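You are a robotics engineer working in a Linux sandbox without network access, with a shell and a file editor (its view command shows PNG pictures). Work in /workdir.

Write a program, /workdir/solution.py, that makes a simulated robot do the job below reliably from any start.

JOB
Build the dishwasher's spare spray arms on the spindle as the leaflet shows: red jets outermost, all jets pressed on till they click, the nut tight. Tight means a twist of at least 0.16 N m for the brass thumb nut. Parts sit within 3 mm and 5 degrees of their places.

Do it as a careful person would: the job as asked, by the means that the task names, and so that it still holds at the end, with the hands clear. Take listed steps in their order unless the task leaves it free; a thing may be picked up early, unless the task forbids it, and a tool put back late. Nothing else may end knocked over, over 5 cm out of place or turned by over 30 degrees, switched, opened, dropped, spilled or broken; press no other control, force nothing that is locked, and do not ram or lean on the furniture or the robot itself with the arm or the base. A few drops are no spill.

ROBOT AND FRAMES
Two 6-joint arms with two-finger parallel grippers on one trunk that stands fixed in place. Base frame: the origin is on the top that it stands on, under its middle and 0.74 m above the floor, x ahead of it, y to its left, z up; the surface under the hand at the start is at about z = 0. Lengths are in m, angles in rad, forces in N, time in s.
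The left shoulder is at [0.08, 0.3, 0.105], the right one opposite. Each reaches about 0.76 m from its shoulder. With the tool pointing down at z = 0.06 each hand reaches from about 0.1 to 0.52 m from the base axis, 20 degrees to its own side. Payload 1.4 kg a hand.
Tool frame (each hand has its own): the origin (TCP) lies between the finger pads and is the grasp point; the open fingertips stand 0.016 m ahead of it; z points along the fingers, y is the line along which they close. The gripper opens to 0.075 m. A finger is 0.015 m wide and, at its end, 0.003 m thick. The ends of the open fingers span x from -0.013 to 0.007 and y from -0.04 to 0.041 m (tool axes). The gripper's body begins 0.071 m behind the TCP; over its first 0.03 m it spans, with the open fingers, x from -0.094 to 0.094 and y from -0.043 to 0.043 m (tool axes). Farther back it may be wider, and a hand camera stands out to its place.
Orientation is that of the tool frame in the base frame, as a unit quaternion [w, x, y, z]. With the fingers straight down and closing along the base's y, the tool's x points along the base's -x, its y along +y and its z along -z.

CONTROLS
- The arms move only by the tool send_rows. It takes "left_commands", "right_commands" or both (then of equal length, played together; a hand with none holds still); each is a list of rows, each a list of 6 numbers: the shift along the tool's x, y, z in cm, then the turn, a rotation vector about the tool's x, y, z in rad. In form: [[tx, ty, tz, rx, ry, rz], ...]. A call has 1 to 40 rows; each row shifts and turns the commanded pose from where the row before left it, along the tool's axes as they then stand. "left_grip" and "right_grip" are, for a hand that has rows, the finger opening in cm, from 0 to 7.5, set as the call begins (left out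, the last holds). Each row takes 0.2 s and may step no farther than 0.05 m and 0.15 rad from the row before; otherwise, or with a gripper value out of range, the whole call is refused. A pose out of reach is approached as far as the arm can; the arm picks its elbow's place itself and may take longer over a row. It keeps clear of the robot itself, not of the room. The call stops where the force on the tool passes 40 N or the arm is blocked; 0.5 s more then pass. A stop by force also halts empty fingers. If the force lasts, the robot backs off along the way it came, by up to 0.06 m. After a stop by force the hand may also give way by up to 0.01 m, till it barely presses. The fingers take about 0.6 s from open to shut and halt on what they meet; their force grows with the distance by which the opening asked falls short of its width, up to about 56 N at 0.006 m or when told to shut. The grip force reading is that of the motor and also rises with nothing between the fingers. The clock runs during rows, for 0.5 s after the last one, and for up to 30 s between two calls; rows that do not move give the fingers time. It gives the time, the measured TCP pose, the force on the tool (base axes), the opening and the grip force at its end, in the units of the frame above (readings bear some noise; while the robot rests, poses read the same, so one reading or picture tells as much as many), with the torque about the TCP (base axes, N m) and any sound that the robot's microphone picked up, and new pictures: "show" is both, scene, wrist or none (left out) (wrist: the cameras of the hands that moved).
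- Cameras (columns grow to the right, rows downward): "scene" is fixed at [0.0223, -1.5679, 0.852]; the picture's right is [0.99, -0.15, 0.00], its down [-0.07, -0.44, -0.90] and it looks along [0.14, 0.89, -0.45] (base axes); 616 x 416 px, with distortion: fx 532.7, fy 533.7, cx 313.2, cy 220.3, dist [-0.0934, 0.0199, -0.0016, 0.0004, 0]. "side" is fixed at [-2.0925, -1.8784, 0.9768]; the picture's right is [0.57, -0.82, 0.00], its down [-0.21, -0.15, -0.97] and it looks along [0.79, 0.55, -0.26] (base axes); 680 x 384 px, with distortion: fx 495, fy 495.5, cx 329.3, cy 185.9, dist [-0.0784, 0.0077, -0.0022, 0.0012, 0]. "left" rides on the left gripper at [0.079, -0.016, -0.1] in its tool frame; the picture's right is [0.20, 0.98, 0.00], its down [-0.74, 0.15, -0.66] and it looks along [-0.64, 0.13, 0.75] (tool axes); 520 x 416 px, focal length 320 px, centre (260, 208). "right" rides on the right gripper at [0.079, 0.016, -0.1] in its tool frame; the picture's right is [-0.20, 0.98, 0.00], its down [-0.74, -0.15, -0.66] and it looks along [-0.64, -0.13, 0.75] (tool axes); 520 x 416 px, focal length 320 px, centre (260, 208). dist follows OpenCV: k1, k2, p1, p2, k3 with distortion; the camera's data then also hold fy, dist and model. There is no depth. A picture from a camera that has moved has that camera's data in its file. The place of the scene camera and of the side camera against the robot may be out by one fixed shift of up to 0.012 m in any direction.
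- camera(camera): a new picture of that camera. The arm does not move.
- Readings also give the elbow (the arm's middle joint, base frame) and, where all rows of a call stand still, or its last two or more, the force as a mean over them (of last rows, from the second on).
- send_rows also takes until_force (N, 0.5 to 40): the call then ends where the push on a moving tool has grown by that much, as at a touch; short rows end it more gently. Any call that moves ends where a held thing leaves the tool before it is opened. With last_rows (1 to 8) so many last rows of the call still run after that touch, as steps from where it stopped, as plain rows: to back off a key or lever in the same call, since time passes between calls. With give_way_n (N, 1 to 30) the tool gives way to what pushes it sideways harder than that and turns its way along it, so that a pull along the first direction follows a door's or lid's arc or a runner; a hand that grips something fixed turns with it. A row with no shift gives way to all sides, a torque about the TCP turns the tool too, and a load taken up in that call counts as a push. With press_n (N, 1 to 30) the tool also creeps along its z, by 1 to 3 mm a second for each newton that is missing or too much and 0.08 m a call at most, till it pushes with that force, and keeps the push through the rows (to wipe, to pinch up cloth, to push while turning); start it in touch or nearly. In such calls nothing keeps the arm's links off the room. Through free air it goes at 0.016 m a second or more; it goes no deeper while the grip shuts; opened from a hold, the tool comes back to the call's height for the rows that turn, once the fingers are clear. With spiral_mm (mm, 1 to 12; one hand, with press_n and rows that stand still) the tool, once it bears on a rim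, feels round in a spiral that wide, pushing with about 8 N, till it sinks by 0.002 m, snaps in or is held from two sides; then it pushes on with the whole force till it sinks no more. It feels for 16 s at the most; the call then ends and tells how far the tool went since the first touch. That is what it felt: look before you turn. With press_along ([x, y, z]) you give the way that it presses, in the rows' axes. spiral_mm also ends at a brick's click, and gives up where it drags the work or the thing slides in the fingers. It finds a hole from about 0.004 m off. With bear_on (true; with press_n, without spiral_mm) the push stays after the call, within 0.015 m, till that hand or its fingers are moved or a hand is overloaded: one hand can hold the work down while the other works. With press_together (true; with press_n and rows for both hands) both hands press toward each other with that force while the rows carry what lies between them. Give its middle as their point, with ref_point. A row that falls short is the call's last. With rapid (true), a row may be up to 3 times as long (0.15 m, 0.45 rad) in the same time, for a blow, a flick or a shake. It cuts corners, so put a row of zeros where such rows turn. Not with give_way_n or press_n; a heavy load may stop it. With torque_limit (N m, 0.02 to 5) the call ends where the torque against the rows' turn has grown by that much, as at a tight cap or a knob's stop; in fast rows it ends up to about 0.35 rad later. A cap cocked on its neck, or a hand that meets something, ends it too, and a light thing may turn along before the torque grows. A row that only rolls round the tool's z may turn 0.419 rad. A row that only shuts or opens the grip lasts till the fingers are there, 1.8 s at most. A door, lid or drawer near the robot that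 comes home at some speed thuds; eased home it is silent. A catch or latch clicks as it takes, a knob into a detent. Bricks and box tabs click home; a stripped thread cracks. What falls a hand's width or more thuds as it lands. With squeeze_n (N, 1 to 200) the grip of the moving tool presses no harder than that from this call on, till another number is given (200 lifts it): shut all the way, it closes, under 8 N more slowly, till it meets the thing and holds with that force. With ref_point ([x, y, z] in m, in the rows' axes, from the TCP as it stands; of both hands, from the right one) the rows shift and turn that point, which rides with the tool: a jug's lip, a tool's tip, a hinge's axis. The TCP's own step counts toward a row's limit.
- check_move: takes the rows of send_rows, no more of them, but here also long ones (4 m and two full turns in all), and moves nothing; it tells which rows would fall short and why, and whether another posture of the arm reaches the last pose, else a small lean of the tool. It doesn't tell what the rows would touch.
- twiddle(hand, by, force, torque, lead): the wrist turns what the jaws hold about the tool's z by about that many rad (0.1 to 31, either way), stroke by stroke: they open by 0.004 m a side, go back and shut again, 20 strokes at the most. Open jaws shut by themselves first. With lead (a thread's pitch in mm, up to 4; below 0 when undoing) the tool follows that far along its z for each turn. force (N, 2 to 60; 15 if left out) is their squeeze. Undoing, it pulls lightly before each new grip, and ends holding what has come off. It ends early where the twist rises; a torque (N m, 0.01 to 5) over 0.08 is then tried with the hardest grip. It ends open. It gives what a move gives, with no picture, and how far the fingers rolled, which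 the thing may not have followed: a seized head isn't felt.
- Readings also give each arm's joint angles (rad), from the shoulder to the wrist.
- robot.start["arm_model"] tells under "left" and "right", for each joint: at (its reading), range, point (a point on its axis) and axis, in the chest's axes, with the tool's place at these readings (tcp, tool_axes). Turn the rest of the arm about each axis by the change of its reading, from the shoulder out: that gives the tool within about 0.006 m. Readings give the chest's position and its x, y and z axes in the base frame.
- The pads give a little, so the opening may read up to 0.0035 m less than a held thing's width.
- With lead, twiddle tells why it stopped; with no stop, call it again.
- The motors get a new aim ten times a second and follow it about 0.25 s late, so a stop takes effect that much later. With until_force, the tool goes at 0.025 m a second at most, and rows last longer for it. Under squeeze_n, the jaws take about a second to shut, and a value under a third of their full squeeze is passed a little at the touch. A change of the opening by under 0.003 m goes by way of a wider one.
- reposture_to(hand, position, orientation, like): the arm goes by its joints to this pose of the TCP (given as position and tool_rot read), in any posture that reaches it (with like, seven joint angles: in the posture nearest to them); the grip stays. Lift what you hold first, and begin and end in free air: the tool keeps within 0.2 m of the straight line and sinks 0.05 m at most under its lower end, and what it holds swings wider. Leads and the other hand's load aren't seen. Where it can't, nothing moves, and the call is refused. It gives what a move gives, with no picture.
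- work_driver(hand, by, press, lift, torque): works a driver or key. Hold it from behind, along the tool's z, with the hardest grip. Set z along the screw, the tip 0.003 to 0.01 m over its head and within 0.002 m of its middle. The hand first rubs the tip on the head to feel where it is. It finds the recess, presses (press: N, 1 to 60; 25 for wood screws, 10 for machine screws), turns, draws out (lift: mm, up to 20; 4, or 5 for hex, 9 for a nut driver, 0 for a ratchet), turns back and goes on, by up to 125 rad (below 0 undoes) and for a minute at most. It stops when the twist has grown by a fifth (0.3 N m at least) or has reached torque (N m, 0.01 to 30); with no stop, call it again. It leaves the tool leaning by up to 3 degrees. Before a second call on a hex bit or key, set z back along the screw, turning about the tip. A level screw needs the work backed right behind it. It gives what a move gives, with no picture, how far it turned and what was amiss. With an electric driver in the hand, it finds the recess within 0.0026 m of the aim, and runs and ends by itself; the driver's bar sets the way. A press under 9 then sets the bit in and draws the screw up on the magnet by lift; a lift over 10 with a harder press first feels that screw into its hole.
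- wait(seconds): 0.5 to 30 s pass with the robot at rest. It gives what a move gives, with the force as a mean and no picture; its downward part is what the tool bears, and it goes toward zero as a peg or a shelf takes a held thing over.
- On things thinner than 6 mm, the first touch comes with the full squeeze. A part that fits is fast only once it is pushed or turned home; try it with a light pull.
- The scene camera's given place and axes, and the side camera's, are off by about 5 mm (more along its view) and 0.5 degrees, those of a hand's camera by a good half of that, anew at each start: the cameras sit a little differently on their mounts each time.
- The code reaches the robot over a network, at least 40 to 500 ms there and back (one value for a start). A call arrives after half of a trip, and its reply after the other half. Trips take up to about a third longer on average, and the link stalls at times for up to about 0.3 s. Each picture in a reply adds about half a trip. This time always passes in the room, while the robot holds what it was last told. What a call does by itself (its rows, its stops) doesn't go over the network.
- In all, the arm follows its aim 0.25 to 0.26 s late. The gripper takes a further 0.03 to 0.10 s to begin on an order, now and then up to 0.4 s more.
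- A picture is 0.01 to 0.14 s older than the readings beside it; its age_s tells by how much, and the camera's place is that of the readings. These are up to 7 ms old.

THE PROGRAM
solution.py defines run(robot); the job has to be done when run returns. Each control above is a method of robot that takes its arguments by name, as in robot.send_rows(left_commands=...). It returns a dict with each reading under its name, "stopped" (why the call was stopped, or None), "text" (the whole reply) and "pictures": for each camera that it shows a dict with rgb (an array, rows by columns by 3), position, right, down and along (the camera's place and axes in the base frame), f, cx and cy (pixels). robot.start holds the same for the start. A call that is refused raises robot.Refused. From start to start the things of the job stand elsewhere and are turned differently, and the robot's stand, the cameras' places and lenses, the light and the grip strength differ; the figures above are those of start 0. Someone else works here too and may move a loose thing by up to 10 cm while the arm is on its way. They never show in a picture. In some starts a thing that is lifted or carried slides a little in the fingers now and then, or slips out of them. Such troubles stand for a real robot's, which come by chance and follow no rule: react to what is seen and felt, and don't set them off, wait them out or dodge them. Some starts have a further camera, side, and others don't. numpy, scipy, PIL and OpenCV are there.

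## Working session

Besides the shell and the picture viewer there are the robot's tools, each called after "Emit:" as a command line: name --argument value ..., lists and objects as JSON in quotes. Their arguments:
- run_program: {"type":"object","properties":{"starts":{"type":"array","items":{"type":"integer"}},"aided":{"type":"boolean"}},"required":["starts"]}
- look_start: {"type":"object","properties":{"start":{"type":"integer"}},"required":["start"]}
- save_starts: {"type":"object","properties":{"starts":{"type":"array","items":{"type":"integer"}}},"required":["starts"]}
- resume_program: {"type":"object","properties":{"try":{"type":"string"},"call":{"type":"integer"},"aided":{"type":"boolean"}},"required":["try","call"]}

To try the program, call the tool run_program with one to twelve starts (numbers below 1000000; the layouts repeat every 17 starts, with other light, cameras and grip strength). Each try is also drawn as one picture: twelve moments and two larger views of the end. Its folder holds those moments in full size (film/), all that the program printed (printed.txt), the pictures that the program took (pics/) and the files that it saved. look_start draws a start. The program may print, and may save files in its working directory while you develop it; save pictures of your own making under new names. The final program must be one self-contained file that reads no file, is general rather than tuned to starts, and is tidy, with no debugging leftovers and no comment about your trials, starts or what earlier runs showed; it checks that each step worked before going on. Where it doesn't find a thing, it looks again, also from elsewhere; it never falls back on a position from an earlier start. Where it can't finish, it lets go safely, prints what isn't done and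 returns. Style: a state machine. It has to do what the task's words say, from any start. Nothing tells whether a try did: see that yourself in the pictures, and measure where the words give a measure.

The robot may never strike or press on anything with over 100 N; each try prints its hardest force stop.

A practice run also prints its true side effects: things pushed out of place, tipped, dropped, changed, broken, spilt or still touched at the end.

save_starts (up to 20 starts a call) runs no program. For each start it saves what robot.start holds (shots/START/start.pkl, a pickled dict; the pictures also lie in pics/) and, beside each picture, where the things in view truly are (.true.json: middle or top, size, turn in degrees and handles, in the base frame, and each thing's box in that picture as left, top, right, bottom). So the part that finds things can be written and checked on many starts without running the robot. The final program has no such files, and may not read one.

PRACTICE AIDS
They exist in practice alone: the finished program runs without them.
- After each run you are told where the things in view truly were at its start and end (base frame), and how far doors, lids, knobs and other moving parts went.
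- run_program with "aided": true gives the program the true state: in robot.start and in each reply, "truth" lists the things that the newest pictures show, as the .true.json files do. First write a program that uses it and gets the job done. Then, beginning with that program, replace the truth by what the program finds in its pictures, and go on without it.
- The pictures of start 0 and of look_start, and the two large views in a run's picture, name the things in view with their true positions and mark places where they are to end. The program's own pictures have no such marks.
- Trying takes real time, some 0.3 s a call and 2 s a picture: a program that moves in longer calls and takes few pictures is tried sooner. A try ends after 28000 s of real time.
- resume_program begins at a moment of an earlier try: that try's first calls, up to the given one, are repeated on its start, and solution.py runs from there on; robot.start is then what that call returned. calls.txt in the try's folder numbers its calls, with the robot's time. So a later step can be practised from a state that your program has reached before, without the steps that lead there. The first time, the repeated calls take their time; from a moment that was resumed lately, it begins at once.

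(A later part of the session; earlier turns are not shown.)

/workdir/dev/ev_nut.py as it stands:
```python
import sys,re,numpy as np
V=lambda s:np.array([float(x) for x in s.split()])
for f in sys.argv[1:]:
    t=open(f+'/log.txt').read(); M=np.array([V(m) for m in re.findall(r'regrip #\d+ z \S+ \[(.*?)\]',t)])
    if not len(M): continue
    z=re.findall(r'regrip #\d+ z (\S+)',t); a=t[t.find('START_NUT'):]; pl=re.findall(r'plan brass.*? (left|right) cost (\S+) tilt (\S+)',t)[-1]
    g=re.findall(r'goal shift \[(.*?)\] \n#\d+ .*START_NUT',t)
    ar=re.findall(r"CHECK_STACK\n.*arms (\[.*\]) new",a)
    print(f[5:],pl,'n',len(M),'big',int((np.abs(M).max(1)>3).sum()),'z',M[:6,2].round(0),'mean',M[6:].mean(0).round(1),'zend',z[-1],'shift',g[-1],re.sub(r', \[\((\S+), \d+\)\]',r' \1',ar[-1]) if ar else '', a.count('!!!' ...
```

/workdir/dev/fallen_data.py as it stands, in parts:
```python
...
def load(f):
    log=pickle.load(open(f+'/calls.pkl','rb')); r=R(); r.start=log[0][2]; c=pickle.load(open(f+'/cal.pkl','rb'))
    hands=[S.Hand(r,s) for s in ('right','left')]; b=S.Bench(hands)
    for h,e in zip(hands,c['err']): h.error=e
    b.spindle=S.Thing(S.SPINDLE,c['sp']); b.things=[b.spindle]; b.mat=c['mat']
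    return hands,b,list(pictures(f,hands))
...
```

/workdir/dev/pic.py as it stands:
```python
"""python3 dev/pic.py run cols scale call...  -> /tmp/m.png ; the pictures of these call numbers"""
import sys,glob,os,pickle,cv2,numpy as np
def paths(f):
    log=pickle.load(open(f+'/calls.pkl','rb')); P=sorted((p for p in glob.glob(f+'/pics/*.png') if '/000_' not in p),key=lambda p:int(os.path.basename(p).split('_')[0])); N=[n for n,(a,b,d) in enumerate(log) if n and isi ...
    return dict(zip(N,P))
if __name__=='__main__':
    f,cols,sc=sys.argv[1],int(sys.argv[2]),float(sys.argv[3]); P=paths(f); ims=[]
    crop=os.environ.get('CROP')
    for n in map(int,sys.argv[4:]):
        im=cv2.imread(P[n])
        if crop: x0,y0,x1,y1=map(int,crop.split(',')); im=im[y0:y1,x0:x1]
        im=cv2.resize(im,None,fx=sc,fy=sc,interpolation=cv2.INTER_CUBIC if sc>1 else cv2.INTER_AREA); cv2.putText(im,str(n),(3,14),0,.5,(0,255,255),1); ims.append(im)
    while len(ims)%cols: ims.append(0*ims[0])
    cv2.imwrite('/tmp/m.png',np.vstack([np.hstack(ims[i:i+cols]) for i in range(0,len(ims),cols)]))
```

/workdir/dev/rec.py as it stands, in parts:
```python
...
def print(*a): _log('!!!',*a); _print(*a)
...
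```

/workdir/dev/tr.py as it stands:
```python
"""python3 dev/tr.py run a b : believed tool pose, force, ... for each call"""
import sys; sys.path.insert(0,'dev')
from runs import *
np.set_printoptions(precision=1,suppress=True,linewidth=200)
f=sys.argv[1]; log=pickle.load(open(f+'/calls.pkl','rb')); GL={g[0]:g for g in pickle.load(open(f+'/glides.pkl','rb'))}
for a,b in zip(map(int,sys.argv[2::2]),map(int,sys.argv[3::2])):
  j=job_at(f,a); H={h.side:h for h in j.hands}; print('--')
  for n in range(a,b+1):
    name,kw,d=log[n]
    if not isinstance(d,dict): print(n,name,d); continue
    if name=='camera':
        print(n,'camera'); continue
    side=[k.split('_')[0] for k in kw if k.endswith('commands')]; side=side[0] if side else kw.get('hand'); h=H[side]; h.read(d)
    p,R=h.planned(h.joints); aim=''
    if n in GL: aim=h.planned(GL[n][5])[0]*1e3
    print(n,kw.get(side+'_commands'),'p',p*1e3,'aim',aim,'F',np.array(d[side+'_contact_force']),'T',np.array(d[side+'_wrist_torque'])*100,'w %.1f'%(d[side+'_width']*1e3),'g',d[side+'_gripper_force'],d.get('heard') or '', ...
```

View /tmp/m.png

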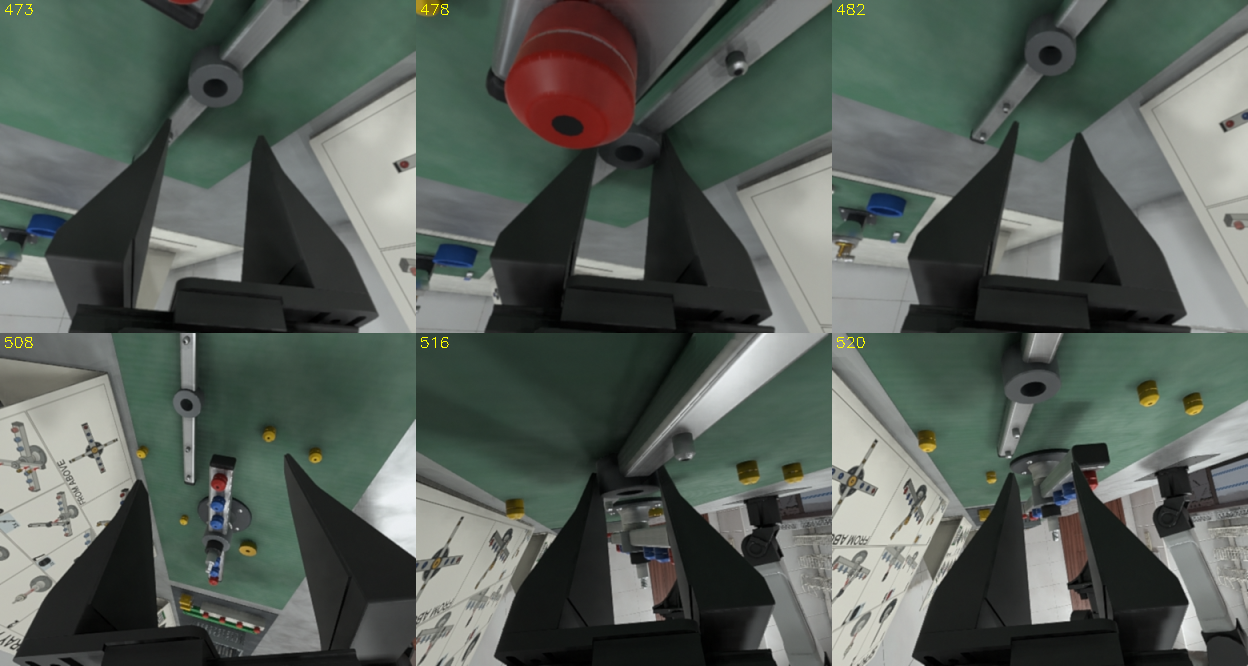

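```bash
cd /workdir; python3 dev/tr.py runs/037_start80 538 547 | cut -c1-190; grep -B12 -A8 "out of reach" runs/037_start90/log.txt | cut -c1-200; python3 - <<'E'
import pickle
for f in ('037_start90','037_start80'):
  log=pickle.load(open(f'/workdir/runs/{f}/calls.pkl','rb'))
  for n,(a,b,d) in enumerate(log):
    if isinstance(d,dict) and (any('reach' in k for k in d)) or (f=='037_start80' and n in(541,542,543,544)): print(n,a,b,{k:v for k,v in d.items() if 'reach' in k or 'joint angles' in k})
E
grep -B5 -A14 "held thing left" runs/037_start88/log.txt | cut -c1-160 | head -40; python3 dev/ev_nut.py runs/037_* | cut -c1-200;  python3 dev/ev_tips.py runs/037_* | cut -c1-150
```

```text
--
538 37 p [ 188.7 -451.8  171.4] aim  F [ 1.6 -1.7  2.5] T [ 5. -3. 10.] w 74.7 g 0.1  
539 None p [ 188.2 -450.3  171.7] aim  F [-0.9 -0.6 -2. ] T [-4. -6. 11.] w 74.7 g 0.0  
540 40 p [441.2 -59.5  65. ] aim  F [-7.5  5.  -0.4] T [13. -2.  7.] w 46.2 g 0.1  
541 2 p [443.8 -59.6  66.5] aim  F [-4.8  2.5 -0.4] T [-1. -7.  0.] w 46.2 g 0.1  
542 None p [443.7 -59.1  66.5] aim  F [-2.7  1.1 -1.1] T [  6. -10.   5.] w 46.2 g 0.0  
543 15 p [445.4 -57.9  68.6] aim [443.9 -57.1  63.6] F [ 2.9 -1.9  1.5] T [ 5. -6. -1.] w 46.2 g 0.0  
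544 15 p [441.8 -55.5  51.2] aim [443.9 -57.1  63.6] F [-3.5  1.6 -2.3] T [ 1. -8. -2.] w 46.2 g 0.0  
545 None p [442.1 -55.6  50.9] aim  F [ 2.  -0.6 -0.2] T [-1.  2.  0.] w 46.2 g 0.0  
546 4 p [442.1 -55.6  50.8] aim  F [-0.1  0.2 -0.6] T [-2. -3. -5.] w 53.9 g 0.1  
547 10 p [440.4 -54.1  51.1] aim [441.8 -55.5  61.2] F [ 5.2 -2.9 -0.1] T [ 6.  4. -1.] w 53.9 g 0.1  
      regrip #661 z 101.2 [ 0.4 -0.6 -0.7] twist before [-0.13, 0.05, 0.1] w 0.0308
      regrip #663 z 100.9 [0.1 0.4 0.2] twist before [0.04, 0.06, 0.06] w 0.0308
      regrip #665 z 100.5 [0.1 0.2 0.1] twist before [-0.11, 0.06, 0.11] w 0.0307
      regrip #667 z 100.2 [-0.1 -0.1 -0.3] twist before [-0.18, 0.03, 0.13] w 0.0307
      regrip #669 z 99.9 [ 0.1 -0.7  0.1] twist before [-0.03, 0.02, 0.13] w 0.0309
      regrip #671 z 99.6 [ 0.3  0.1 -0. ] twist before [-0.03, 0.04, 0.13] w 0.0306
      regrip #673 z 99.4 [-0.6 -0.6 -0.2] twist before [-0.03, 0.02, 0.11] w 0.0306
      regrip #675 z 99.4 [0.9 0.3 0.1] twist before [-0.13, 0.05, 0.08] w 0.0307
      regrip #677 z 99.4 [ 0.1  0.6 -0.3] twist before [-0.22, 0.06, 0.13] w 0.0303
      regrip #679 z 99.4 [-0.3 -0.3  0.7] twist before [0.06, 0.03, 0.22] w 0.0303
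#680 t=1961 cpu=176 TIGHTEN
      regrip #681 z 99.4 [-0.3  0.7 -0.6] twist before [0.07, -0.02, 0.45] w 0.0309
!!! stopped: a pose was out of reach
#684 t=1970 cpu=176 RECOVER
#686 t=1975 cpu=176 CHECK_STACK
      look #687 spindle [(array([-1.,  1.]), 0.69)] arms [('thin', 1.1, [(-179.0, 0)]), ('wide', 270.0, [(90.0, 0)])] new []
#687 t=1975 cpu=176 CHOOSE
#687 t=1975 cpu=176 INSPECT
!!! done
684 send_rows {'squeeze_n': 200, 'right_grip': 4.539999999999999, 'right_commands': 4} {'left_joint angles': [-0.904, -0.204, 0.0, 1.798, 1.4, 1.566, -0.003], 'right_joint angles': [0.592, 0.447, 0.0, 1.276, 1.201, 1.321, -0.733], 'right hand out of reach, approached as far as the arm can': "row 1 (row 1: the arm can't take that pose from this posture; short by 0.0 m and 0.052 rad)"}
541 send_rows {'left_grip': 4.5600000000000005, 'left_commands': 2} {'left_joint angles': [0.654, 0.979, 0.0, 0.621, 1.332, 0.976, -1.257], 'right_joint angles': [-0.899, -0.201, 0.0, 1.808, 1.395, 1.56, -0.009]}
542 reposture_to {'hand': 'left', 'position': [0.4377528085169638, -0.06161761999268968, 0.06915938436041727], 'orientation': [0.17690762397949925, 0.7910051190425492, 0.526367591302954, -0.25681073391183834], 'like': [0.654, 0.979, 0.0, 0.621, 1.332, 0.976, -1.257]} {'left_joint angles': [0.654, 0.979, 0.0, 0.621, 1.335, 0.974, -1.257], 'right_joint angles': [-0.899, -0.201, 0.0, 1.808, 1.395, 1.56, -0.009]}
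543 send_rows {'left_commands': 15} {'left_joint angles': [0.649, 0.998, 0.0, 0.578, 1.363, 0.972, -1.257], 'right_joint angles': [-0.899, -0.201, 0.0, 1.808, 1.396, 1.56, -0.009]}
544 send_rows {'left_commands': 15} {'left_joint angles': [0.648, 1.0, 0.0, 0.642, 1.332, 0.963, -1.258], 'right_joint angles': [-0.899, -0.201, 0.0, 1.806, 1.396, 1.56, -0.009]}
      regrip #609 z 98.6 [0.2 0.2 0.2] twist before [-0.22, 0.24, 0.1] w 0.0303
      regrip #611 z 98.4 [ 0.5 -1.2 -0.1] twist before [-0.24, 0.08, 0.11] w 0.0306
      regrip #613 z 98.4 [-0.4  0.8  0.2] twist before [-0.21, 0.15, 0.13] w 0.0303
      regrip #615 z 98.4 [-0.2  0.5  0.2] twist before [-0.21, 0.15, 0.1] w 0.0305
      regrip #617 z 98.4 [ 0.8 -0.1 -0.1] twist before [-0.2, 0.19, 0.17] w 0.0305
      #618 HEARD None STOP stopped in row 20 (right hand): the held thing left the tool; the commanded pose is now the measured one
!!! stopped: stopped in row 20 (right hand): the held thing left the tool; the commanded pose is now the measured one
#618 t=1878 cpu=178 RECOVER
#620 t=1883 cpu=178 CHECK_STACK
      look #621 spindle [(array([-1.6,  0.8]), 0.7)] arms [('thin', 0.3, [(0.0, 0)]), ('wide', 88.7, [(89.0, 0)])] new []
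#621 t=1883 cpu=178 CHOOSE
#621 t=1883 cpu=178 REACH_NUT
      settle #624 z 140 miss [-1.9 -0.6 -1.2] sag [-1. -3.  2. -8.  1. -2.]
      settle #625 z 120 miss [-0.4  0.  -0.1] sag [-0. -3.  2. -9.  2. -3.]
#625 t=1899 cpu=179 TIGHTEN
      regrip #626 z 98.4 [-0.8  0.8  0.2] twist before [-0.04, -0.01, -0.02] w 0.0448
#630 t=1909 cpu=179 CHECK_STACK
      look #631 spindle [(array([-0.6, -1.4]), 0.67)] arms [('thin', 0.8, [(0.0, 0)]), ('wide', 89.6, [(89.0, 0)])] new []
#631 t=1909 cpu=179 CHOOSE
#631 t=1909 cpu=179 INSPECT
!!! done
037_start80 ('left', '0.9', '0.45') n 24 big 0 z [-2. -1. -1. -1. -1. -0.] mean [-0.  -0.   0.1] zend 98.4 shift -1.  -1.  -1.6 [('thin', 2.3 -179.0), ('wide', 270.4 -90.0)] 0
037_start81 ('right', '0.6', '0.30') n 24 big 0 z [ 0. -2.  2. -1. -1.  0.] mean [-0.1 -0.1  0. ] zend 99.2 shift -1.  -0.6 -0.8 [('thin', 0.4 0.0), ('wide', 270.4 90.0)] 0
037_start82 ('right', '0.7', '0.45') n 24 big 0 z [-1. -2. -0. -1.  0.  1.] mean [-0.  -0.1 -0. ] zend 99.2 shift -0.4 -0.6 -0.8 [('thin', 0.5 -179.0), ('wide', 89.2 90.0)] 0
037_start83 ('right', '1.1', '0.60') n 24 big 0 z [-0. -1. -0. -0.  0.  0.] mean [ 0.  -0.1  0.1] zend 98.3 shift  1.3 -1.  -1.7 [('thin', 1.1 0.0)] 0
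037_start84 ('left', '0.7', '0.30') n 24 big 0 z [ 1.  1. -1. -0.  0. -1.] mean [-0.1 -0.1  0. ] zend 99.3 shift -0.9  0.4 -0.7 [('thin', 0.4 0.0), ('wide', 270.9 90.0)] 0
037_start85 ('right', '0.6', '0.30') n 24 big 0 z [-2.  0. -1. -0.  0. -0.] mean [-0.   0.1 -0. ] zend 99.1 shift -0.7 -0.6 -0.9 [('thin', 0.0 179.0), ('wide', 91.0 91.0)] 0
037_start86 ('right', '0.5', '0.15') n 24 big 0 z [ 0.  0. -0. -0.  0. -0.] mean [ 0.2 -0.1 -0.1] zend 99.4 shift -0.7 -0.5 -0.6 [('thin', 0.3 0.0), ('wide', 88.7 89.0)] 0
037_start87 ('right', '1.5', '0.60') n 24 big 0 z [ 0. -0.  0.  1. -0. -0.] mean [ 0.  -0.1  0. ] zend 99.2 shift -0.5 -0.5 -0.8 [('thin', 1.3 -180.0), ('wide', 267.9 88.0)] 0
037_start88 ('right', '1.7', '0.60') n 25 big 1 z [-3. -1. -1. -0.  0. -1.] mean [ 0.   0.1 -0. ] zend 98.4 shift -0.2 -1.1 -1.6 [('thin', 0.8 0.0), ('wide', 89.6 89.0)] 1
037_start89 ('right', '1.3', '0.45') n 24 big 0 z [ 0. -1.  1. -0.  0.  0.] mean [-0.1 -0.1  0. ] zend 98.6 shift  0.6 -1.2 -1.4 [('thin', 1.2 0.0), ('wide', 269.5 -90.0)] 0
037_start90 ('right', '0.6', '0.30') n 25 big 0 z [-1. -0. -0. -0.  0.  0.] mean [-0.1 -0.  -0. ] zend 99.4 shift -0.  -0.7 -0.6 [('thin', 1.1 -179.0), ('wide', 270.0 90.0)] 1
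037_start91 ('right', '0.9', '0.60') n 24 big 1 z [-3. -2. -1. -0. -0. -0.] mean [-0.  0. -0.] zend 98.7 shift -0.7 -0.6 -1.3 [('thin', 1.1 0.0), ('wide', 90.8 90.0)] 0
1.9 037_start84 320 ('red', 'right', '0.15') k3 [ 0.   0.2 -1.5] miss -1.6 shift nan truez -0.6
3.2 037_start90 295 ('blue', 'left', '0.45') FAIL [-0.9  0.5 -0.4] miss -1.1 shift -1.1 truez 0.7
3.2 037_start90 325 ('blue', 'left', '0.45') FAIL [ 0.2  0.9 -0.4] miss -1.1 shift -1.1 truez 0.2
3.5 037_start85 178 ('blue', 'left', '0.30') FAIL [-0.5  0.2 -0.1] miss -0.6 shift -1.3 truez -0.1
4.1 037_start85 569 ('yellow', 'left', '0.80') FAIL [-1.8  0.7  1. ] miss -1.8 shift -0.6 truez 1.4
4.4 037_start85 232 ('blue', 'left', '0.30') FAIL [-0.3  0.2 -0.6] miss 0.2 shift -1.1 truez -0.7
4.7 037_start80 396 ('red', 'left', '0.30') FAIL [ 1.1  0.1 -1.3] miss -1.0 shift -0.3 truez -0.9
6.0 037_start80 255 ('blue', 'left', '0.60') FAIL [ 0.8  0.2 -1.6] miss 0.1 shift 0.4 truez -0.5
6.1 037_start80 292 ('blue', 'left', '0.60') FAIL [ 0.3 -0.2 -1.7] miss 0.1 shift 0.4 truez -0.4
6.3 037_start84 491 ('yellow', 'left', '0.45') FAIL [-3.2  2.1  1.4] miss 1.0 shift -0.0 truez 0.6
129 [2.3 2.7 3.7 4.7 5.7 7.1 9.3]
-9 1 0 fail 0 pop 0 late 0
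1 2 1 fail 0 pop 0 late 0
2 3 9 fail 0 pop 0 late 0
3 4 29 fail 3 pop 0 late 0
4 5 38 fail 3 pop 0 late 3
5 6 25 fail 0 pop 0 late 1
6 7 19 fail 3 pop 0 late 1
7 99 8 fail 0 pop 0 late 0
shift mean/sd -0.37972235845623525 0.789214328334986 miss -0.3131782945736434 1.0209723170032643
```

```bash
cd /workdir; grep -A22 "held #29[0-9].*foot" runs/037_start90/log.txt | cut -c1-200 | head -48; python3 dev/tr.py runs/037_start90 295 321 | cut -c1-150; python3 dev/pic.py runs/037_start90 2 1 295 325
```

```text
      held #290 shift [-0.8 -0.3 -0.8] foot [ 4.9 -0.3 19.7] w 16.3 true-believed [-1.5  0.2  0.1] tilt 0 yaw -20.0
#290 t=801 cpu=119 CARRY
      settle #294 z 100 miss [-1.3 -0.9 -0.5] sag [-3. -0.  1. -3. -6. -3.]
      look #295 spindle [(array([0.2, 1.7]), 0.81)] arms [('wide', 269.8, [(90.0, 0)])] new []
      held #295 shift [-0.  -0.1  0. ] foot [ 4.8 -0.5 19.7] w 16.3 true-believed [-0.8  0.   0.7] tilt 1 yaw -88.0
      goal shift [-0.3  0.8 -1.1] true-goal [ 0.1 -0.5  1.1]
#295 t=813 cpu=120 PRESS
      settle #297 z 86 miss [-0.1  0.3 -0.8] sag [-6.  0. -6. -2. -9. -2.]
!!! the blue wash jet didn't click
#320 t=880 cpu=120 CARRY
      settle #324 z 100 miss [0.5 1.5 0.4] sag [ 2.  1. -4. -2.  4. -0.]
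      look #325 spindle [(array([0.3, 0.1]), 0.87)] arms [('wide', 264.9, [(86.0, 0)])] new []
      held #325 shift [-0. -0. -0.] foot [ 4.8 -0.5 19.7] w 16.3 true-believed [-0.4  0.9  0.2] tilt 0 yaw -88.0
      goal shift [-0.5  0.4 -0.6] true-goal [-0.6  0.   0.6]
#325 t=888 cpu=121 PRESS
      settle #327 z 86 miss [-0.1 -0.8  1.1] sag [ 0.  6. -2. -8.  5.  0.]
!!! the blue wash jet didn't click
#350 t=956 cpu=122 FIND_SPOT
#350 t=956 cpu=122 CARRY
      settle #354 z 63 miss [-0.5  1.  -1.5] sag [ 1.  1. -2. -5.  3.  1.]
      look #355 spindle [] arms [] new []
      held #355 shift [-0.   0.1 -0.1] foot [ 4.8 -0.4 19.7] w 16.3 true-believed [-0.9 -0.  -0.6] tilt 1 yaw -58.0
#355 t=966 cpu=123 PUT_DOWN
      settle #357 z 23 miss [ 0.6 -0.3  1. ] sag [ 1.  4.  2. -6.  2. -0.]
      look #360 spindle [] arms [] new [('blue wash jet', array([240.4,  68.9,  18. ]))]
#360 t=981 cpu=124 CHOOSE
   plan blue wash jet right cost 0.7 tilt 0.30 open 32 at [240.4  68.9  18. ] yaw 83 -> [393.9  -5.5  56. ] 
--
295 camera
296 17 p [387.    0.4  83.7] aim [388.5  -0.3  85.7] F [-1.5 -0.2 -0.7] T [7. 0. 2.] w 16.3 g 53.0  
297 15 p [388.9   0.4  85. ] aim [388.5  -0.3  85.7] F [0.4 0.1 0.1] T [4. 3. 7.] w 16.3 g 53.0  
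298 12 p [390.8  -0.9  80.7] aim [388.5  -0.3  72.7] F [-0.9 -0.1  2.4] T [5. 3. 0.] w 16.3 g 53.1  
299 7 p [391.5  -1.1  80.5] aim [388.5  -0.3  68.7] F [ 2.2 -2.1  4.9] T [8. 5. 1.] w 16.3 g 52.9  
300 7 p [392.1  -2.1  80.4] aim [388.5  -0.3  64.7] F [ 2.6 -1.1  5.4] T [10. 11.  1.] w 16.3 g 52.7  
301 7 p [393.1  -2.5  80.2] aim [388.5  -0.3  60.7] F [ 0.9 -0.7  6.5] T [7. 9. 0.] w 16.3 g 52.8  
302 14 p [392.   -1.4  82.5] aim [388.5  -0.3  77.7] F [-4.6  3.3 -2.2] T [-7. -5.  4.] w 16.3 g 53.1  
303 8 p [392.4   0.6  81.6] aim [388.5   4.7  77.7] F [ 2.7 -2.5  2. ] T [-5. -1.  2.] w 16.3 g 52.8  
304 11 p [392.8  -5.3  82.6] aim [388.5  -5.3  77.7] F [-0.6  1.8 -0.4] T [-1. -1.  4.] w 16.3 g 52.6  
305 8 p [393.   -4.1  81.1] aim [388.5  -0.3  76.7] F [ 2.8 -2.1  1.2] T [-2.  1.  0.] w 16.3 g 52.7  
306 9 p [393.2  -4.2  80.6] aim [388.5  -0.3  68.7] F [ 4.9 -3.3  5.7] T [ 3.  8. -3.] w 16.3 g 53.2  
307 9 p [394.   -4.4  80.1] aim [388.5  -0.3  60.7] F [-0.8 -0.6  5.6] T [11. 11. -2.] w 16.3 g 53.0  
308 14 p [392.7  -2.8  82.8] aim [388.5  -0.3  76.7] F [-2.   1.5 -0.3] T [-3. -6.  2.] w 16.3 g 53.6  
309 9 p [393.3   0.7  80.9] aim [388.5   7.7  76.7] F [ 1.8 -2.   1.4] T [-8. -5.  4.] w 16.3 g 52.8  
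310 14 p [391.7  -7.   82.7] aim [388.5  -8.3  76.7] F [-1.9  3.  -0.3] T [-1.  4. -5.] w 16.3 g 52.8  
311 9 p [392.8  -4.8  81. ] aim [388.5  -0.3  76.7] F [ 4.8 -4.3  2.6] T [6. 8. 2.] w 16.3 g 52.8  
312 10 p [393.4  -5.   80.5] aim [388.5  -0.3  66.7] F [-0.1  0.8  3.1] T [4. 7. 2.] w 16.3 g 53.1  
313 9 p [393.8  -5.4  80.4] aim [388.5  -0.3  58.7] F [ 1.7 -0.7  7.1] T [ 6.  8. -2.] w 16.3 g 52.9  
314 8 p [394.9  -6.   80. ] aim [388.5  -0.3  52.7] F [-2.3  1.3  7.4] T [5. 6. 0.] w 16.3 g 53.0  
315 13 p [395.8  -6.6  80.7] aim [388.5  -0.3  66.7] F [-2.   2.1  1.4] T [-5. -1. -2.] w 16.3 g 53.7  
316 10 p [390.1  -2.2  81.2] aim [388.5  -0.3  74.7] F [-3.7  3.3 -1.5] T [-7. -4.  0.] w 16.3 g 52.8  
317 8 p [390.7  -0.8  81.5] aim [388.5  -0.3  78.7] F [-4.2  3.  -2.4] T [-7. -7.  0.] w 16.3 g 53.3  
318 8 p [389.7  -0.7  82.7] aim [388.5  -0.3  82.7] F [-2.6  2.2 -1.4] T [-1. -4.  3.] w 16.3 g 53.4  
319 8 p [390.3  -0.5  87.5] aim [388.5  -0.3  86.7] F [-2.5  1.8 -2. ] T [-2. -5. -1.] w 16.3 g 52.7  
320 5 p [392.5  -2.1 100.8] aim [388.5  -0.3  98.7] F [-0.6  0.4 -0.1] T [-7. -5.  6.] w 16.3 g 53.1  
321 4 p [390.2   0.3 115.6] aim [388.5  -0.3 118.7] F [-3.1  1.5 -3.5] T [-6. -8.  3.] w 16.3 g 52.7  
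```

View /tmp/m.png

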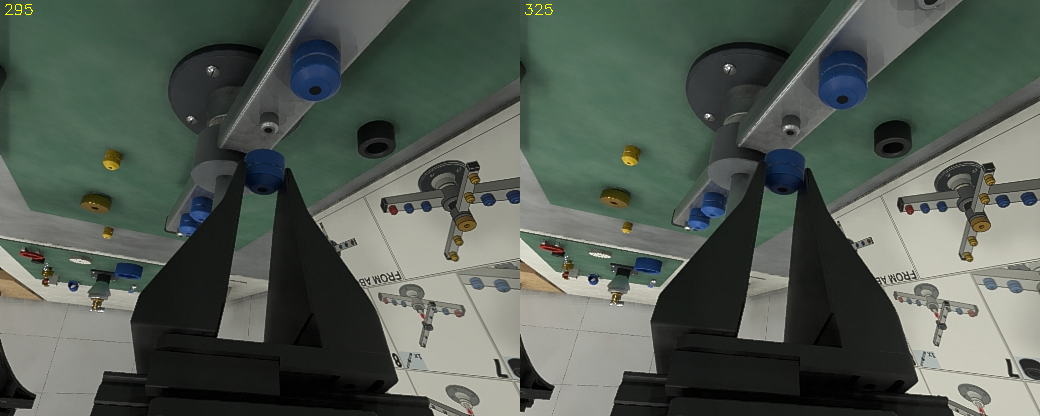

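```bash
cd /workdir; ls; wc -l src/*; cat mk.sh; cat src/a_base.py
```

```text
__pycache__
bak
dev
mk.sh
pics
runs
shots
solution.py
src
start0
   125 src/a_base.py
   288 src/b_hand.py
    71 src/c_parts.py
   311 src/d_vision.py
   409 src/e_bench.py
   463 src/f_plan.py
   629 src/g_job.py
  2296 total
#!/bin/sh
# ./mk.sh final | dev [resume.pkl]
cd /workdir
if [ "$1" = final ]; then cat src/*.py > solution.py; else cat src/*.py dev/rec.py > solution.py; [ -n "$2" ] && sed -i "s|^RESUME=None|RESUME='/workdir/$2'|" solution.py; fi
python3 -m py_compile solution.py && wc -l solution.py
"""Builds the dishwasher's spray arm set on its spindle.

The hands first survey the bench with their cameras. That gives a map of the parts and,
from the same pictures, the errors of the arms' readings. A state machine (class Job) then
takes the parts in the leaflet's order: it plans a grasp, looks again, picks, fits, and
checks the fit. Lengths are in m and angles in rad, in the base frame unless noted.
"""
from collections import Counter
from contextlib import suppress
from copy import copy
from dataclasses import dataclass, field, replace
from itertools import combinations, permutations, product

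import cv2
import numpy as np
from scipy.spatial.transform import Rotation

cv2.setNumThreads(1)


# ---------------------------------------------------------------------------- geometry

UP = np.array([0.0, 0.0, 1.0])
LEAST_ELBOW_BEND = 0.5       # with a straighter elbow the arm strays from its rows


def wrap(angle, period=2 * np.pi):
    return (angle + period / 2) % period - period / 2


def unit(vectors):
    return vectors / np.maximum(np.linalg.norm(vectors, axis=-1, keepdims=True), 1e-12)


def level(angle):
    """Horizontal unit vectors at these angles from the base's x."""
    angle = np.asarray(angle, float)
    return np.stack([np.cos(angle), np.sin(angle), np.zeros_like(angle)], -1)


def rotation(vector):
    return Rotation.from_rotvec(vector).as_matrix()


def rotation_vector(matrix):
    return Rotation.from_matrix(matrix).as_rotvec()


def tool_axes(heading, tilt):
    """Fingers down and tilted toward `heading`, closing along a level line across it."""
    heading, tilt = np.broadcast_arrays(heading, tilt)
    across = level(heading + np.pi / 2)
    along = np.sin(tilt)[..., None] * level(heading) - np.cos(tilt)[..., None] * UP
    return np.stack([np.cross(across, along), across, along], -1)


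def heading_of(axes):
    return np.arctan2(-axes[..., 0, 1], axes[..., 1, 1])


def polyline(corners, spacing):
    """Points along straight lines through the corners, without the first corner."""
    corners = np.asarray(corners, float)
    pieces = []
    for a, b in zip(corners[:-1], corners[1:]):
        count = max(1, int(np.ceil(np.linalg.norm((b - a) / spacing))))
        pieces.append(np.linspace(a, b, count + 1)[1:])
    return np.concatenate(pieces)


class Chain:
    """Kinematics of one arm as its readings give them, for many postures at once."""

    def __init__(self, model, chest):
        self.used = [i for i, (low, high) in enumerate(model["range"]) if high > low]
        self.home = np.array(model["at"])[self.used]
        self.low, self.high = np.array(model["range"])[self.used].T
        self.low[2] = LEAST_ELBOW_BEND
        self.points = np.array(model["point"])[self.used] + chest
        self.axes = unit(np.array(model["axis"], float)[self.used])
        self.crosses = np.cross(np.eye(3), self.axes[:, None])
        self.tcp = np.array(model["tcp"]) + chest
        self.tool = Rotation.from_matrix(np.array(model["tool_axes"]).T).as_matrix()
        self.shoulder = self.points[0]

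    def forward(self, joints, jacobian=False):
        turn, shift = np.eye(3), np.zeros(3)
        axes, points = [], []
        for i, (point, cross) in enumerate(zip(self.points, self.crosses)):
            angle = (joints[..., i] - self.home[i])[..., None, None]
            pivot = turn @ point + shift
            turn = turn @ (np.eye(3) + np.sin(angle) * cross + (1 - np.cos(angle)) * (cross @ cross))
            shift = pivot - turn @ point
            axes.append(turn @ self.axes[i])
            points.append(turn @ point + shift)
        position = turn @ self.tcp + shift
        if not jacobian:
            return position, turn @ self.tool
        axes, points = np.stack(axes, -2), np.stack(points, -2)
        columns = np.concatenate([np.cross(axes, position[..., None, :] - points), axes], -1)
        return position, turn @ self.tool, columns.swapaxes(-1, -2)

    def inverse(self, position, axes, seed=None):
        """Joint angles for these poses, and whether each pose was reached."""
        if seed is None:
            away = position - self.shoulder
            azimuth = np.arctan2(away[..., 1], away[..., 0])
            seed = np.broadcast_to(self.home, azimuth.shape + (6,)).copy()
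            seed[..., 0] += np.sign(self.axes[0, 2]) * azimuth
            seed[..., 5] += np.sign(self.axes[5, 2]) * wrap(heading_of(axes) - azimuth)
        joints = np.broadcast_to(seed, position.shape[:-1] + (6,)).copy()
        weight = np.array([1, 1, 1, 0.3, 0.3, 0.3])
        for _ in range(25):
            now, now_axes, columns = self.forward(joints, True)
            twist = 0.5 * np.cross(now_axes, axes, axis=-2).sum(-1)
            miss = np.concatenate([position - now, twist], -1) * weight
            size = np.linalg.norm(miss, axis=-1)
            if size.max() < 1e-5:
                break
            columns = columns * weight[:, None]
            rows = columns.swapaxes(-1, -2)
            step = (rows @ np.linalg.solve(columns @ rows + 1e-5 * np.eye(6), miss[..., None]))[..., 0]
            joints += step * 0.4 / np.maximum(np.abs(step).max(-1, keepdims=True), 0.4)
            joints = np.clip(joints, self.low - 0.2, self.high + 0.2)
        return joints, size < 3e-4
```

```bash
cd /workdir; cat src/b_hand.py
```

```text
# ---------------------------------------------------------------------------- the hands

FRICTION = np.array([9, 24, 18, 14, 10, 10]) * 1e-3    # how far a joint trails its command
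SHAKE = FRICTION * [1, 1, -1, 1, 1, 1]                 # frees all joints, hardly moves the TCP
PLAY = np.array([3.1, 0.5, 0.2, 0.4, 1.2, 1.6]) * 1e-3  # of the gears, to each side
FLEX = np.array([0, 26, 5, 48, 130, 0]) * 1e-3         # bending for each metre of the hand's lever
HAND_MIDDLE = np.array([-0.044, 0.0, -0.1])
OPEN = 0.075

# What a hand's calibration holds, with the spread expected of it: offsets of the joint
# readings, shift and turn of the camera on its mount, shift and turn of the arm's base.
ERROR_SPREAD = np.r_[np.radians([0.3, 0.8, 0.8, 3, 1.3, 2.5]), [0.004] * 3, np.radians([0.35] * 3),
                     [0.02, 0.005, 0.008], np.radians([0.5, 1, 0.3])]


# A finger's outline in the tool frame: x, z and thickness. It flares out toward -x.
FINGER = np.array([(7, -55, 24), (7, -15, 7), (5, 16, 3), (-4, 16, 3), (-33, -15, 7),
                   (-50, -33, 15), (-100, -50, 22), (-100, -62, 24)]) * 1e-3
FINGERTIPS = np.array([[0.004, -0.0399, 0.0165], [0.004, 0.0399, 0.0165]])    # as pictured, when open


def gripper_pieces(opening):
    """Corners of the two fingers and of the palm, in the tool frame."""
    x, z, thickness = FINGER.T
    fingers = [np.vstack([np.c_[x, side * (opening / 2 + 0 * x), z], np.c_[x, side * (opening / 2 + thickness), z]])
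               for side in (-1, 1)]
    return fingers + [np.array(list(product((-0.1, 0.0), (-0.06, 0.06), (-0.062, -0.08))))]


class Halted(Exception):
    """A move did not run to its end."""


@dataclass(eq=False)
class Shot:
    """A wrist picture, with the state of the arm that took it."""
    hand: "Hand"
    rgb: np.ndarray
    joints: np.ndarray
    opening: float
    focal: float
    centre: np.ndarray
    place: np.ndarray = None
    axes: np.ndarray = None
    tones: np.ndarray = None
    clear: np.ndarray = None

    def locate(self):
        """Works out where the camera was, by the hand's present calibration."""
        self.place, self.axes = self.hand.camera(self.joints)
        return self

    def prepare(self):
        """Makes the log picture, in which contrast is the same in light and shade, and masks the gripper."""
        self.locate()
        self.tones = np.log(cv2.GaussianBlur(self.rgb.astype(np.float32), (0, 0), 0.6) + 10)
        self.clear = np.ones(self.rgb.shape[:2], np.float32)
        position, axes = self.hand.pose(self.joints)
        for piece in gripper_pieces(self.opening):
            self.hide(piece @ axes.T + position)
        return self

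    def forget(self):
        self.tones = self.clear = None

    def hide(self, points):
        """Masks the convex thing that has these corners."""
        points = points[(points - self.place) @ self.axes[:, 2] > 0.02]
        if len(points) > 2:
            cv2.fillConvexPoly(self.clear, cv2.convexHull(self.project(points).round().astype(np.int32)), 0)

    def project(self, points):
        local = (points - self.place) @ self.axes
        return local[..., :2] / np.maximum(local[..., 2:], 1e-3) * self.focal + self.centre

    def ray(self, pixels):
        flat = (pixels - self.centre) / self.focal
        return np.concatenate([flat, np.ones_like(flat[..., :1])], -1) @ self.axes.T

    def at_height(self, pixels, z):
        ray = self.ray(pixels)
        return self.place + ray * (z - self.place[2]) / np.minimum(ray[..., 2:], -1e-3)

    def shift_onto(self, pixel, point, loose=(0.0, 0.0, 0.0)):
        """The least shift that brings a point onto a pixel's ray; `loose` is a way that it goes more easily."""
        ray, weights = self.ray(pixel), np.linalg.inv(np.eye(3) + np.outer(loose, loose))
        return self.place + ray * (ray @ weights @ (point - self.place)) / (ray @ weights @ ray) - point

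    def scale(self, point):
        """Pixels to the metre at this point."""
        return self.focal / np.maximum((point - self.place) @ self.axes[:, 2], 1e-3)

    def steepness(self, point):
        """Sine of the angle at which the camera looks down on this point."""
        return unit(self.place - point)[..., 2]

    def sees(self, pixels):
        return sample(self.clear, pixels) > 0.99

    def shows(self, points):
        """Which points are in plain view: unmasked, near, and seen from well above."""
        return self.sees(self.project(points)) & (self.steepness(points) > 0.58) & \
            (np.linalg.norm(points - self.place, axis=-1) < 0.42) & ((points - self.place) @ self.axes[:, 2] > 0.05)


def sample(picture, pixels):
    """The picture's values at these pixels; zero outside it."""
    grid = np.float32(pixels).reshape(-1, pixels.shape[-2] if pixels.ndim > 1 else 1, 2)
    values = cv2.remap(picture, np.clip(grid, -9, 9999), None, cv2.INTER_LINEAR)
    return values.reshape(pixels.shape[:-1] + picture.shape[2:])


class Hand:
    """One arm with its gripper and camera. Poses here are true ones, not read ones."""

    def __init__(self, robot, side):
        start = robot.start
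        self.robot, self.side = robot, side
        self.chain = Chain(start["arm_model"][side], np.array(start["chest position"]))
        self.error = np.zeros(len(ERROR_SPREAD))
        self.sag = np.zeros(6)       # how far beyond its aim each joint is sent
        self.clicked = False         # whether a jet was heard to snap on, and not to pop off since
        self.troublesome = []        # postures that the arm could not be brought to
        self.read(start)
        self.resync()
        picture = start["pictures"][side]
        position, axes = self.command
        self.mount = axes.T @ (picture["position"] - position), axes.T @ self.picture_axes(picture)

    @staticmethod
    def picture_axes(picture):
        columns = np.array([picture["right"], picture["down"], picture["along"]]).T
        return Rotation.from_matrix(columns).as_matrix()

    def read(self, reply):
        key = self.side + "_"
        w, x, y, z = reply[key + "tool_rot"]
        self.reading = np.array(reply[key + "position"]), Rotation.from_quat([x, y, z, w]).as_matrix()
        self.angles = list(reply[key + "joint angles"])
        self.joints = self.chain.inverse(*self.reading, np.array(self.angles)[self.chain.used])[0]
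        self.opening = reply[key + "width"]
        self.twist = reply[key + "wrist_torque"][2]
        sounds = str(reply.get("heard"))
        self.clicked = (self.clicked or "snap" in sounds) and "pop" not in sounds

    def resync(self):
        """After a stop the robot takes the measured pose for the commanded one."""
        self.command = self.reading
        self.ordered = self.aim = self.joints

    def check(self, reply):
        """Reads a move's reply, and raises Halted if the move was cut short."""
        self.read(reply)
        if reply["stopped"] or "commanded pose is now" in reply["text"] or any("reach" in key for key in reply):
            self.abandon_move()
            raise Halted(reply["stopped"] or "a pose was out of reach")

    def abandon_move(self):
        self.troublesome.append(self.aim)
        self.resync()

    def anchor(self):
        """Rows are relative; this absolute move makes sure of the commanded pose."""
        position, axes = self.command
        x, y, z, w = Rotation.from_matrix(axes).as_quat().tolist()
        with suppress(self.robot.Refused):
            self.check(self.robot.reposture_to(hand=self.side, position=position.tolist(), orientation=[w, x, y, z],
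                                               like=self.angles))

    def pose(self, joints, error=None):
        error = self.error if error is None else error
        position, axes = self.chain.forward(joints + error[:6])
        turn, base = rotation(error[15:18]), self.chain.shoulder
        return (position - base) @ turn.T + base + error[12:15], turn @ axes

    def camera(self, joints, error=None):
        error = self.error if error is None else error
        position, axes = self.pose(joints, error)
        place, turn = self.camera_in_tool(error)
        return position + axes @ place, axes @ turn

    def camera_in_tool(self, error=None):
        error = self.error if error is None else error
        return self.mount[0] + error[6:9], self.mount[1] @ rotation(error[9:12])

    def bending(self, joints):
        """How far the hand's weight turns the links away from their readings."""
        _, axes, columns = self.chain.forward(joints, True)
        lever = columns[..., 2, :] + np.cross(columns[..., 3:, :], (axes @ HAND_MIDDLE)[..., None], axis=-2)[..., 2, :]
        return -FLEX * lever

    def links(self, joints):
        """Where the links stand: bent, and behind the motors by the gears' play."""
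        return joints + self.bending(joints) - PLAY * np.tanh((self.ordered - joints) / 0.005)

    def now(self):
        return self.pose(self.links(self.joints))

    def planned(self, joints):
        return self.pose(joints + self.bending(joints))

    def solve(self, position, axes, seed=None):
        """Joint readings for true poses, and how far each is from a joint's limit."""
        turn, base = rotation(self.error[15:18]), self.chain.shoulder
        joints, reached = self.chain.inverse((position - self.error[12:15] - base) @ turn + base,
                                             turn.T @ axes, seed)
        joints = joints - self.error[:6]
        joints = joints - self.bending(joints)
        room = np.minimum(joints - self.chain.low, self.chain.high - joints).min(-1)
        return joints, np.where(reached, room, -1.0)

    def steps(self, orders):
        """Joint angles that lead through these, each no more than a row from the one before."""
        path = np.vstack([self.ordered, np.clip(orders, self.chain.low + 0.004, self.chain.high - 0.004)])
        positions, axes = self.chain.forward(path)
        turns = rotation_vector(axes[:-1].swapaxes(1, 2) @ axes[1:])
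        counts = np.maximum(np.linalg.norm(np.diff(positions, axis=0), axis=1) / 0.042,
                            np.linalg.norm(turns, axis=1) / 0.135)
        return np.concatenate([np.linspace(a, b, int(n) + 2)[1:] for a, b, n in zip(path, path[1:], counts)])

    def rows(self, steps):
        """Rows for these steps, and the pose they end at. The robot rounds rows, so each makes up for the last."""
        (position, axes), rows = self.command, []
        for next_position, next_axes in zip(*self.chain.forward(steps)):
            shift, turn = (100 * (next_position - position) @ axes).round(2), rotation_vector(axes.T @ next_axes).round(3)
            position, axes = position + axes @ shift / 100, axes @ rotation(turn)
            rows.append([*shift.tolist(), *turn.tolist()])
        return rows, (position, axes)

    def send(self, orders, opening=None, **options):
        steps = self.steps(orders)
        if opening is not None:
            options[self.side + "_grip"] = float(100 * np.clip(opening, 0, OPEN))
        for batch in np.split(steps, range(40, len(steps), 40)):
            options[self.side + "_commands"], end = self.rows(batch)
            self.check(self.robot.send_rows(**options))
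            self.ordered, self.command = batch[-1], end

    def follow(self, path, rest=0, **options):
        """Goes through joint waypoints, with the command ahead by each joint's friction."""
        steps = np.diff(np.vstack([self.aim, path]), axis=0)
        orders = path + self.sag + 0.8 * FRICTION * np.tanh(steps / 0.004)
        self.aim = path[-1]
        self.send(np.vstack([orders] + [orders[-1]] * rest), **options)

    def line(self, position, axes, spacing):
        """Joint waypoints of the straight way from where the hand is aimed to this pose."""
        start, start_axes = self.planned(self.aim)
        turn = rotation_vector(axes @ start_axes.T)
        count = int(max(np.linalg.norm(position - start) / spacing, np.linalg.norm(turn) / 0.1)) + 1
        shares = np.linspace(0, 1, count + 1)[1:, None]
        path, room = self.solve(start + shares * (position - start), rotation(shares * turn) @ start_axes, self.aim)
        if room.min() < -0.02:
            raise Halted("a pose is out of reach")
        return path

    def glide(self, path, calming=0, opening=None):
        """Goes through joint waypoints with a slight shake, so that friction holds no joint back."""
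        strength = np.r_[np.full(len(path), 1.3), np.linspace(1.6, 0.6, calming), 0, 0]
        path = np.vstack([path] + [path[-1]] * (calming + 2))
        self.aim = path[-1]
        self.send(path + self.sag + (strength * (-1) ** np.arange(len(path)))[:, None] * SHAKE, opening)

    def settle(self, position, axes, sideways=0.001, upright=0.0015, tries=3, spacing=0.005):
        """Goes straight to a pose and works off what is left of the error. Gives that rest."""
        for _ in range(tries):
            self.glide(self.line(position, axes, spacing), calming=12)
            miss = self.now()[0] - position
            behind = self.aim + self.bending(self.joints) - self.links(self.joints)
            self.sag = np.clip(self.sag + 0.7 * behind, -0.025, 0.025)
            if np.linalg.norm(miss[:2]) < sideways and abs(miss[2]) < upright:
                break
        return miss

    def grip(self, opening, squeeze=200):
        self.send(np.tile(self.ordered, (6 if opening == 0 else 4, 1)), opening=opening, squeeze_n=squeeze)

    def forget_sag(self):
        self.sag = np.zeros(6)

    def shot(self):
        picture = self.robot.camera(camera=self.side)["pictures"][self.side]
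        axes = self.picture_axes(picture) @ self.mount[1].T
        joints = self.chain.inverse(picture["position"] - axes @ self.mount[0], axes, self.joints)[0]
        centre = np.array([picture["cx"], picture["cy"]]) - 0.5
        return Shot(self, np.asarray(picture["rgb"]), self.links(joints), self.opening, picture["f"], centre).locate()
```

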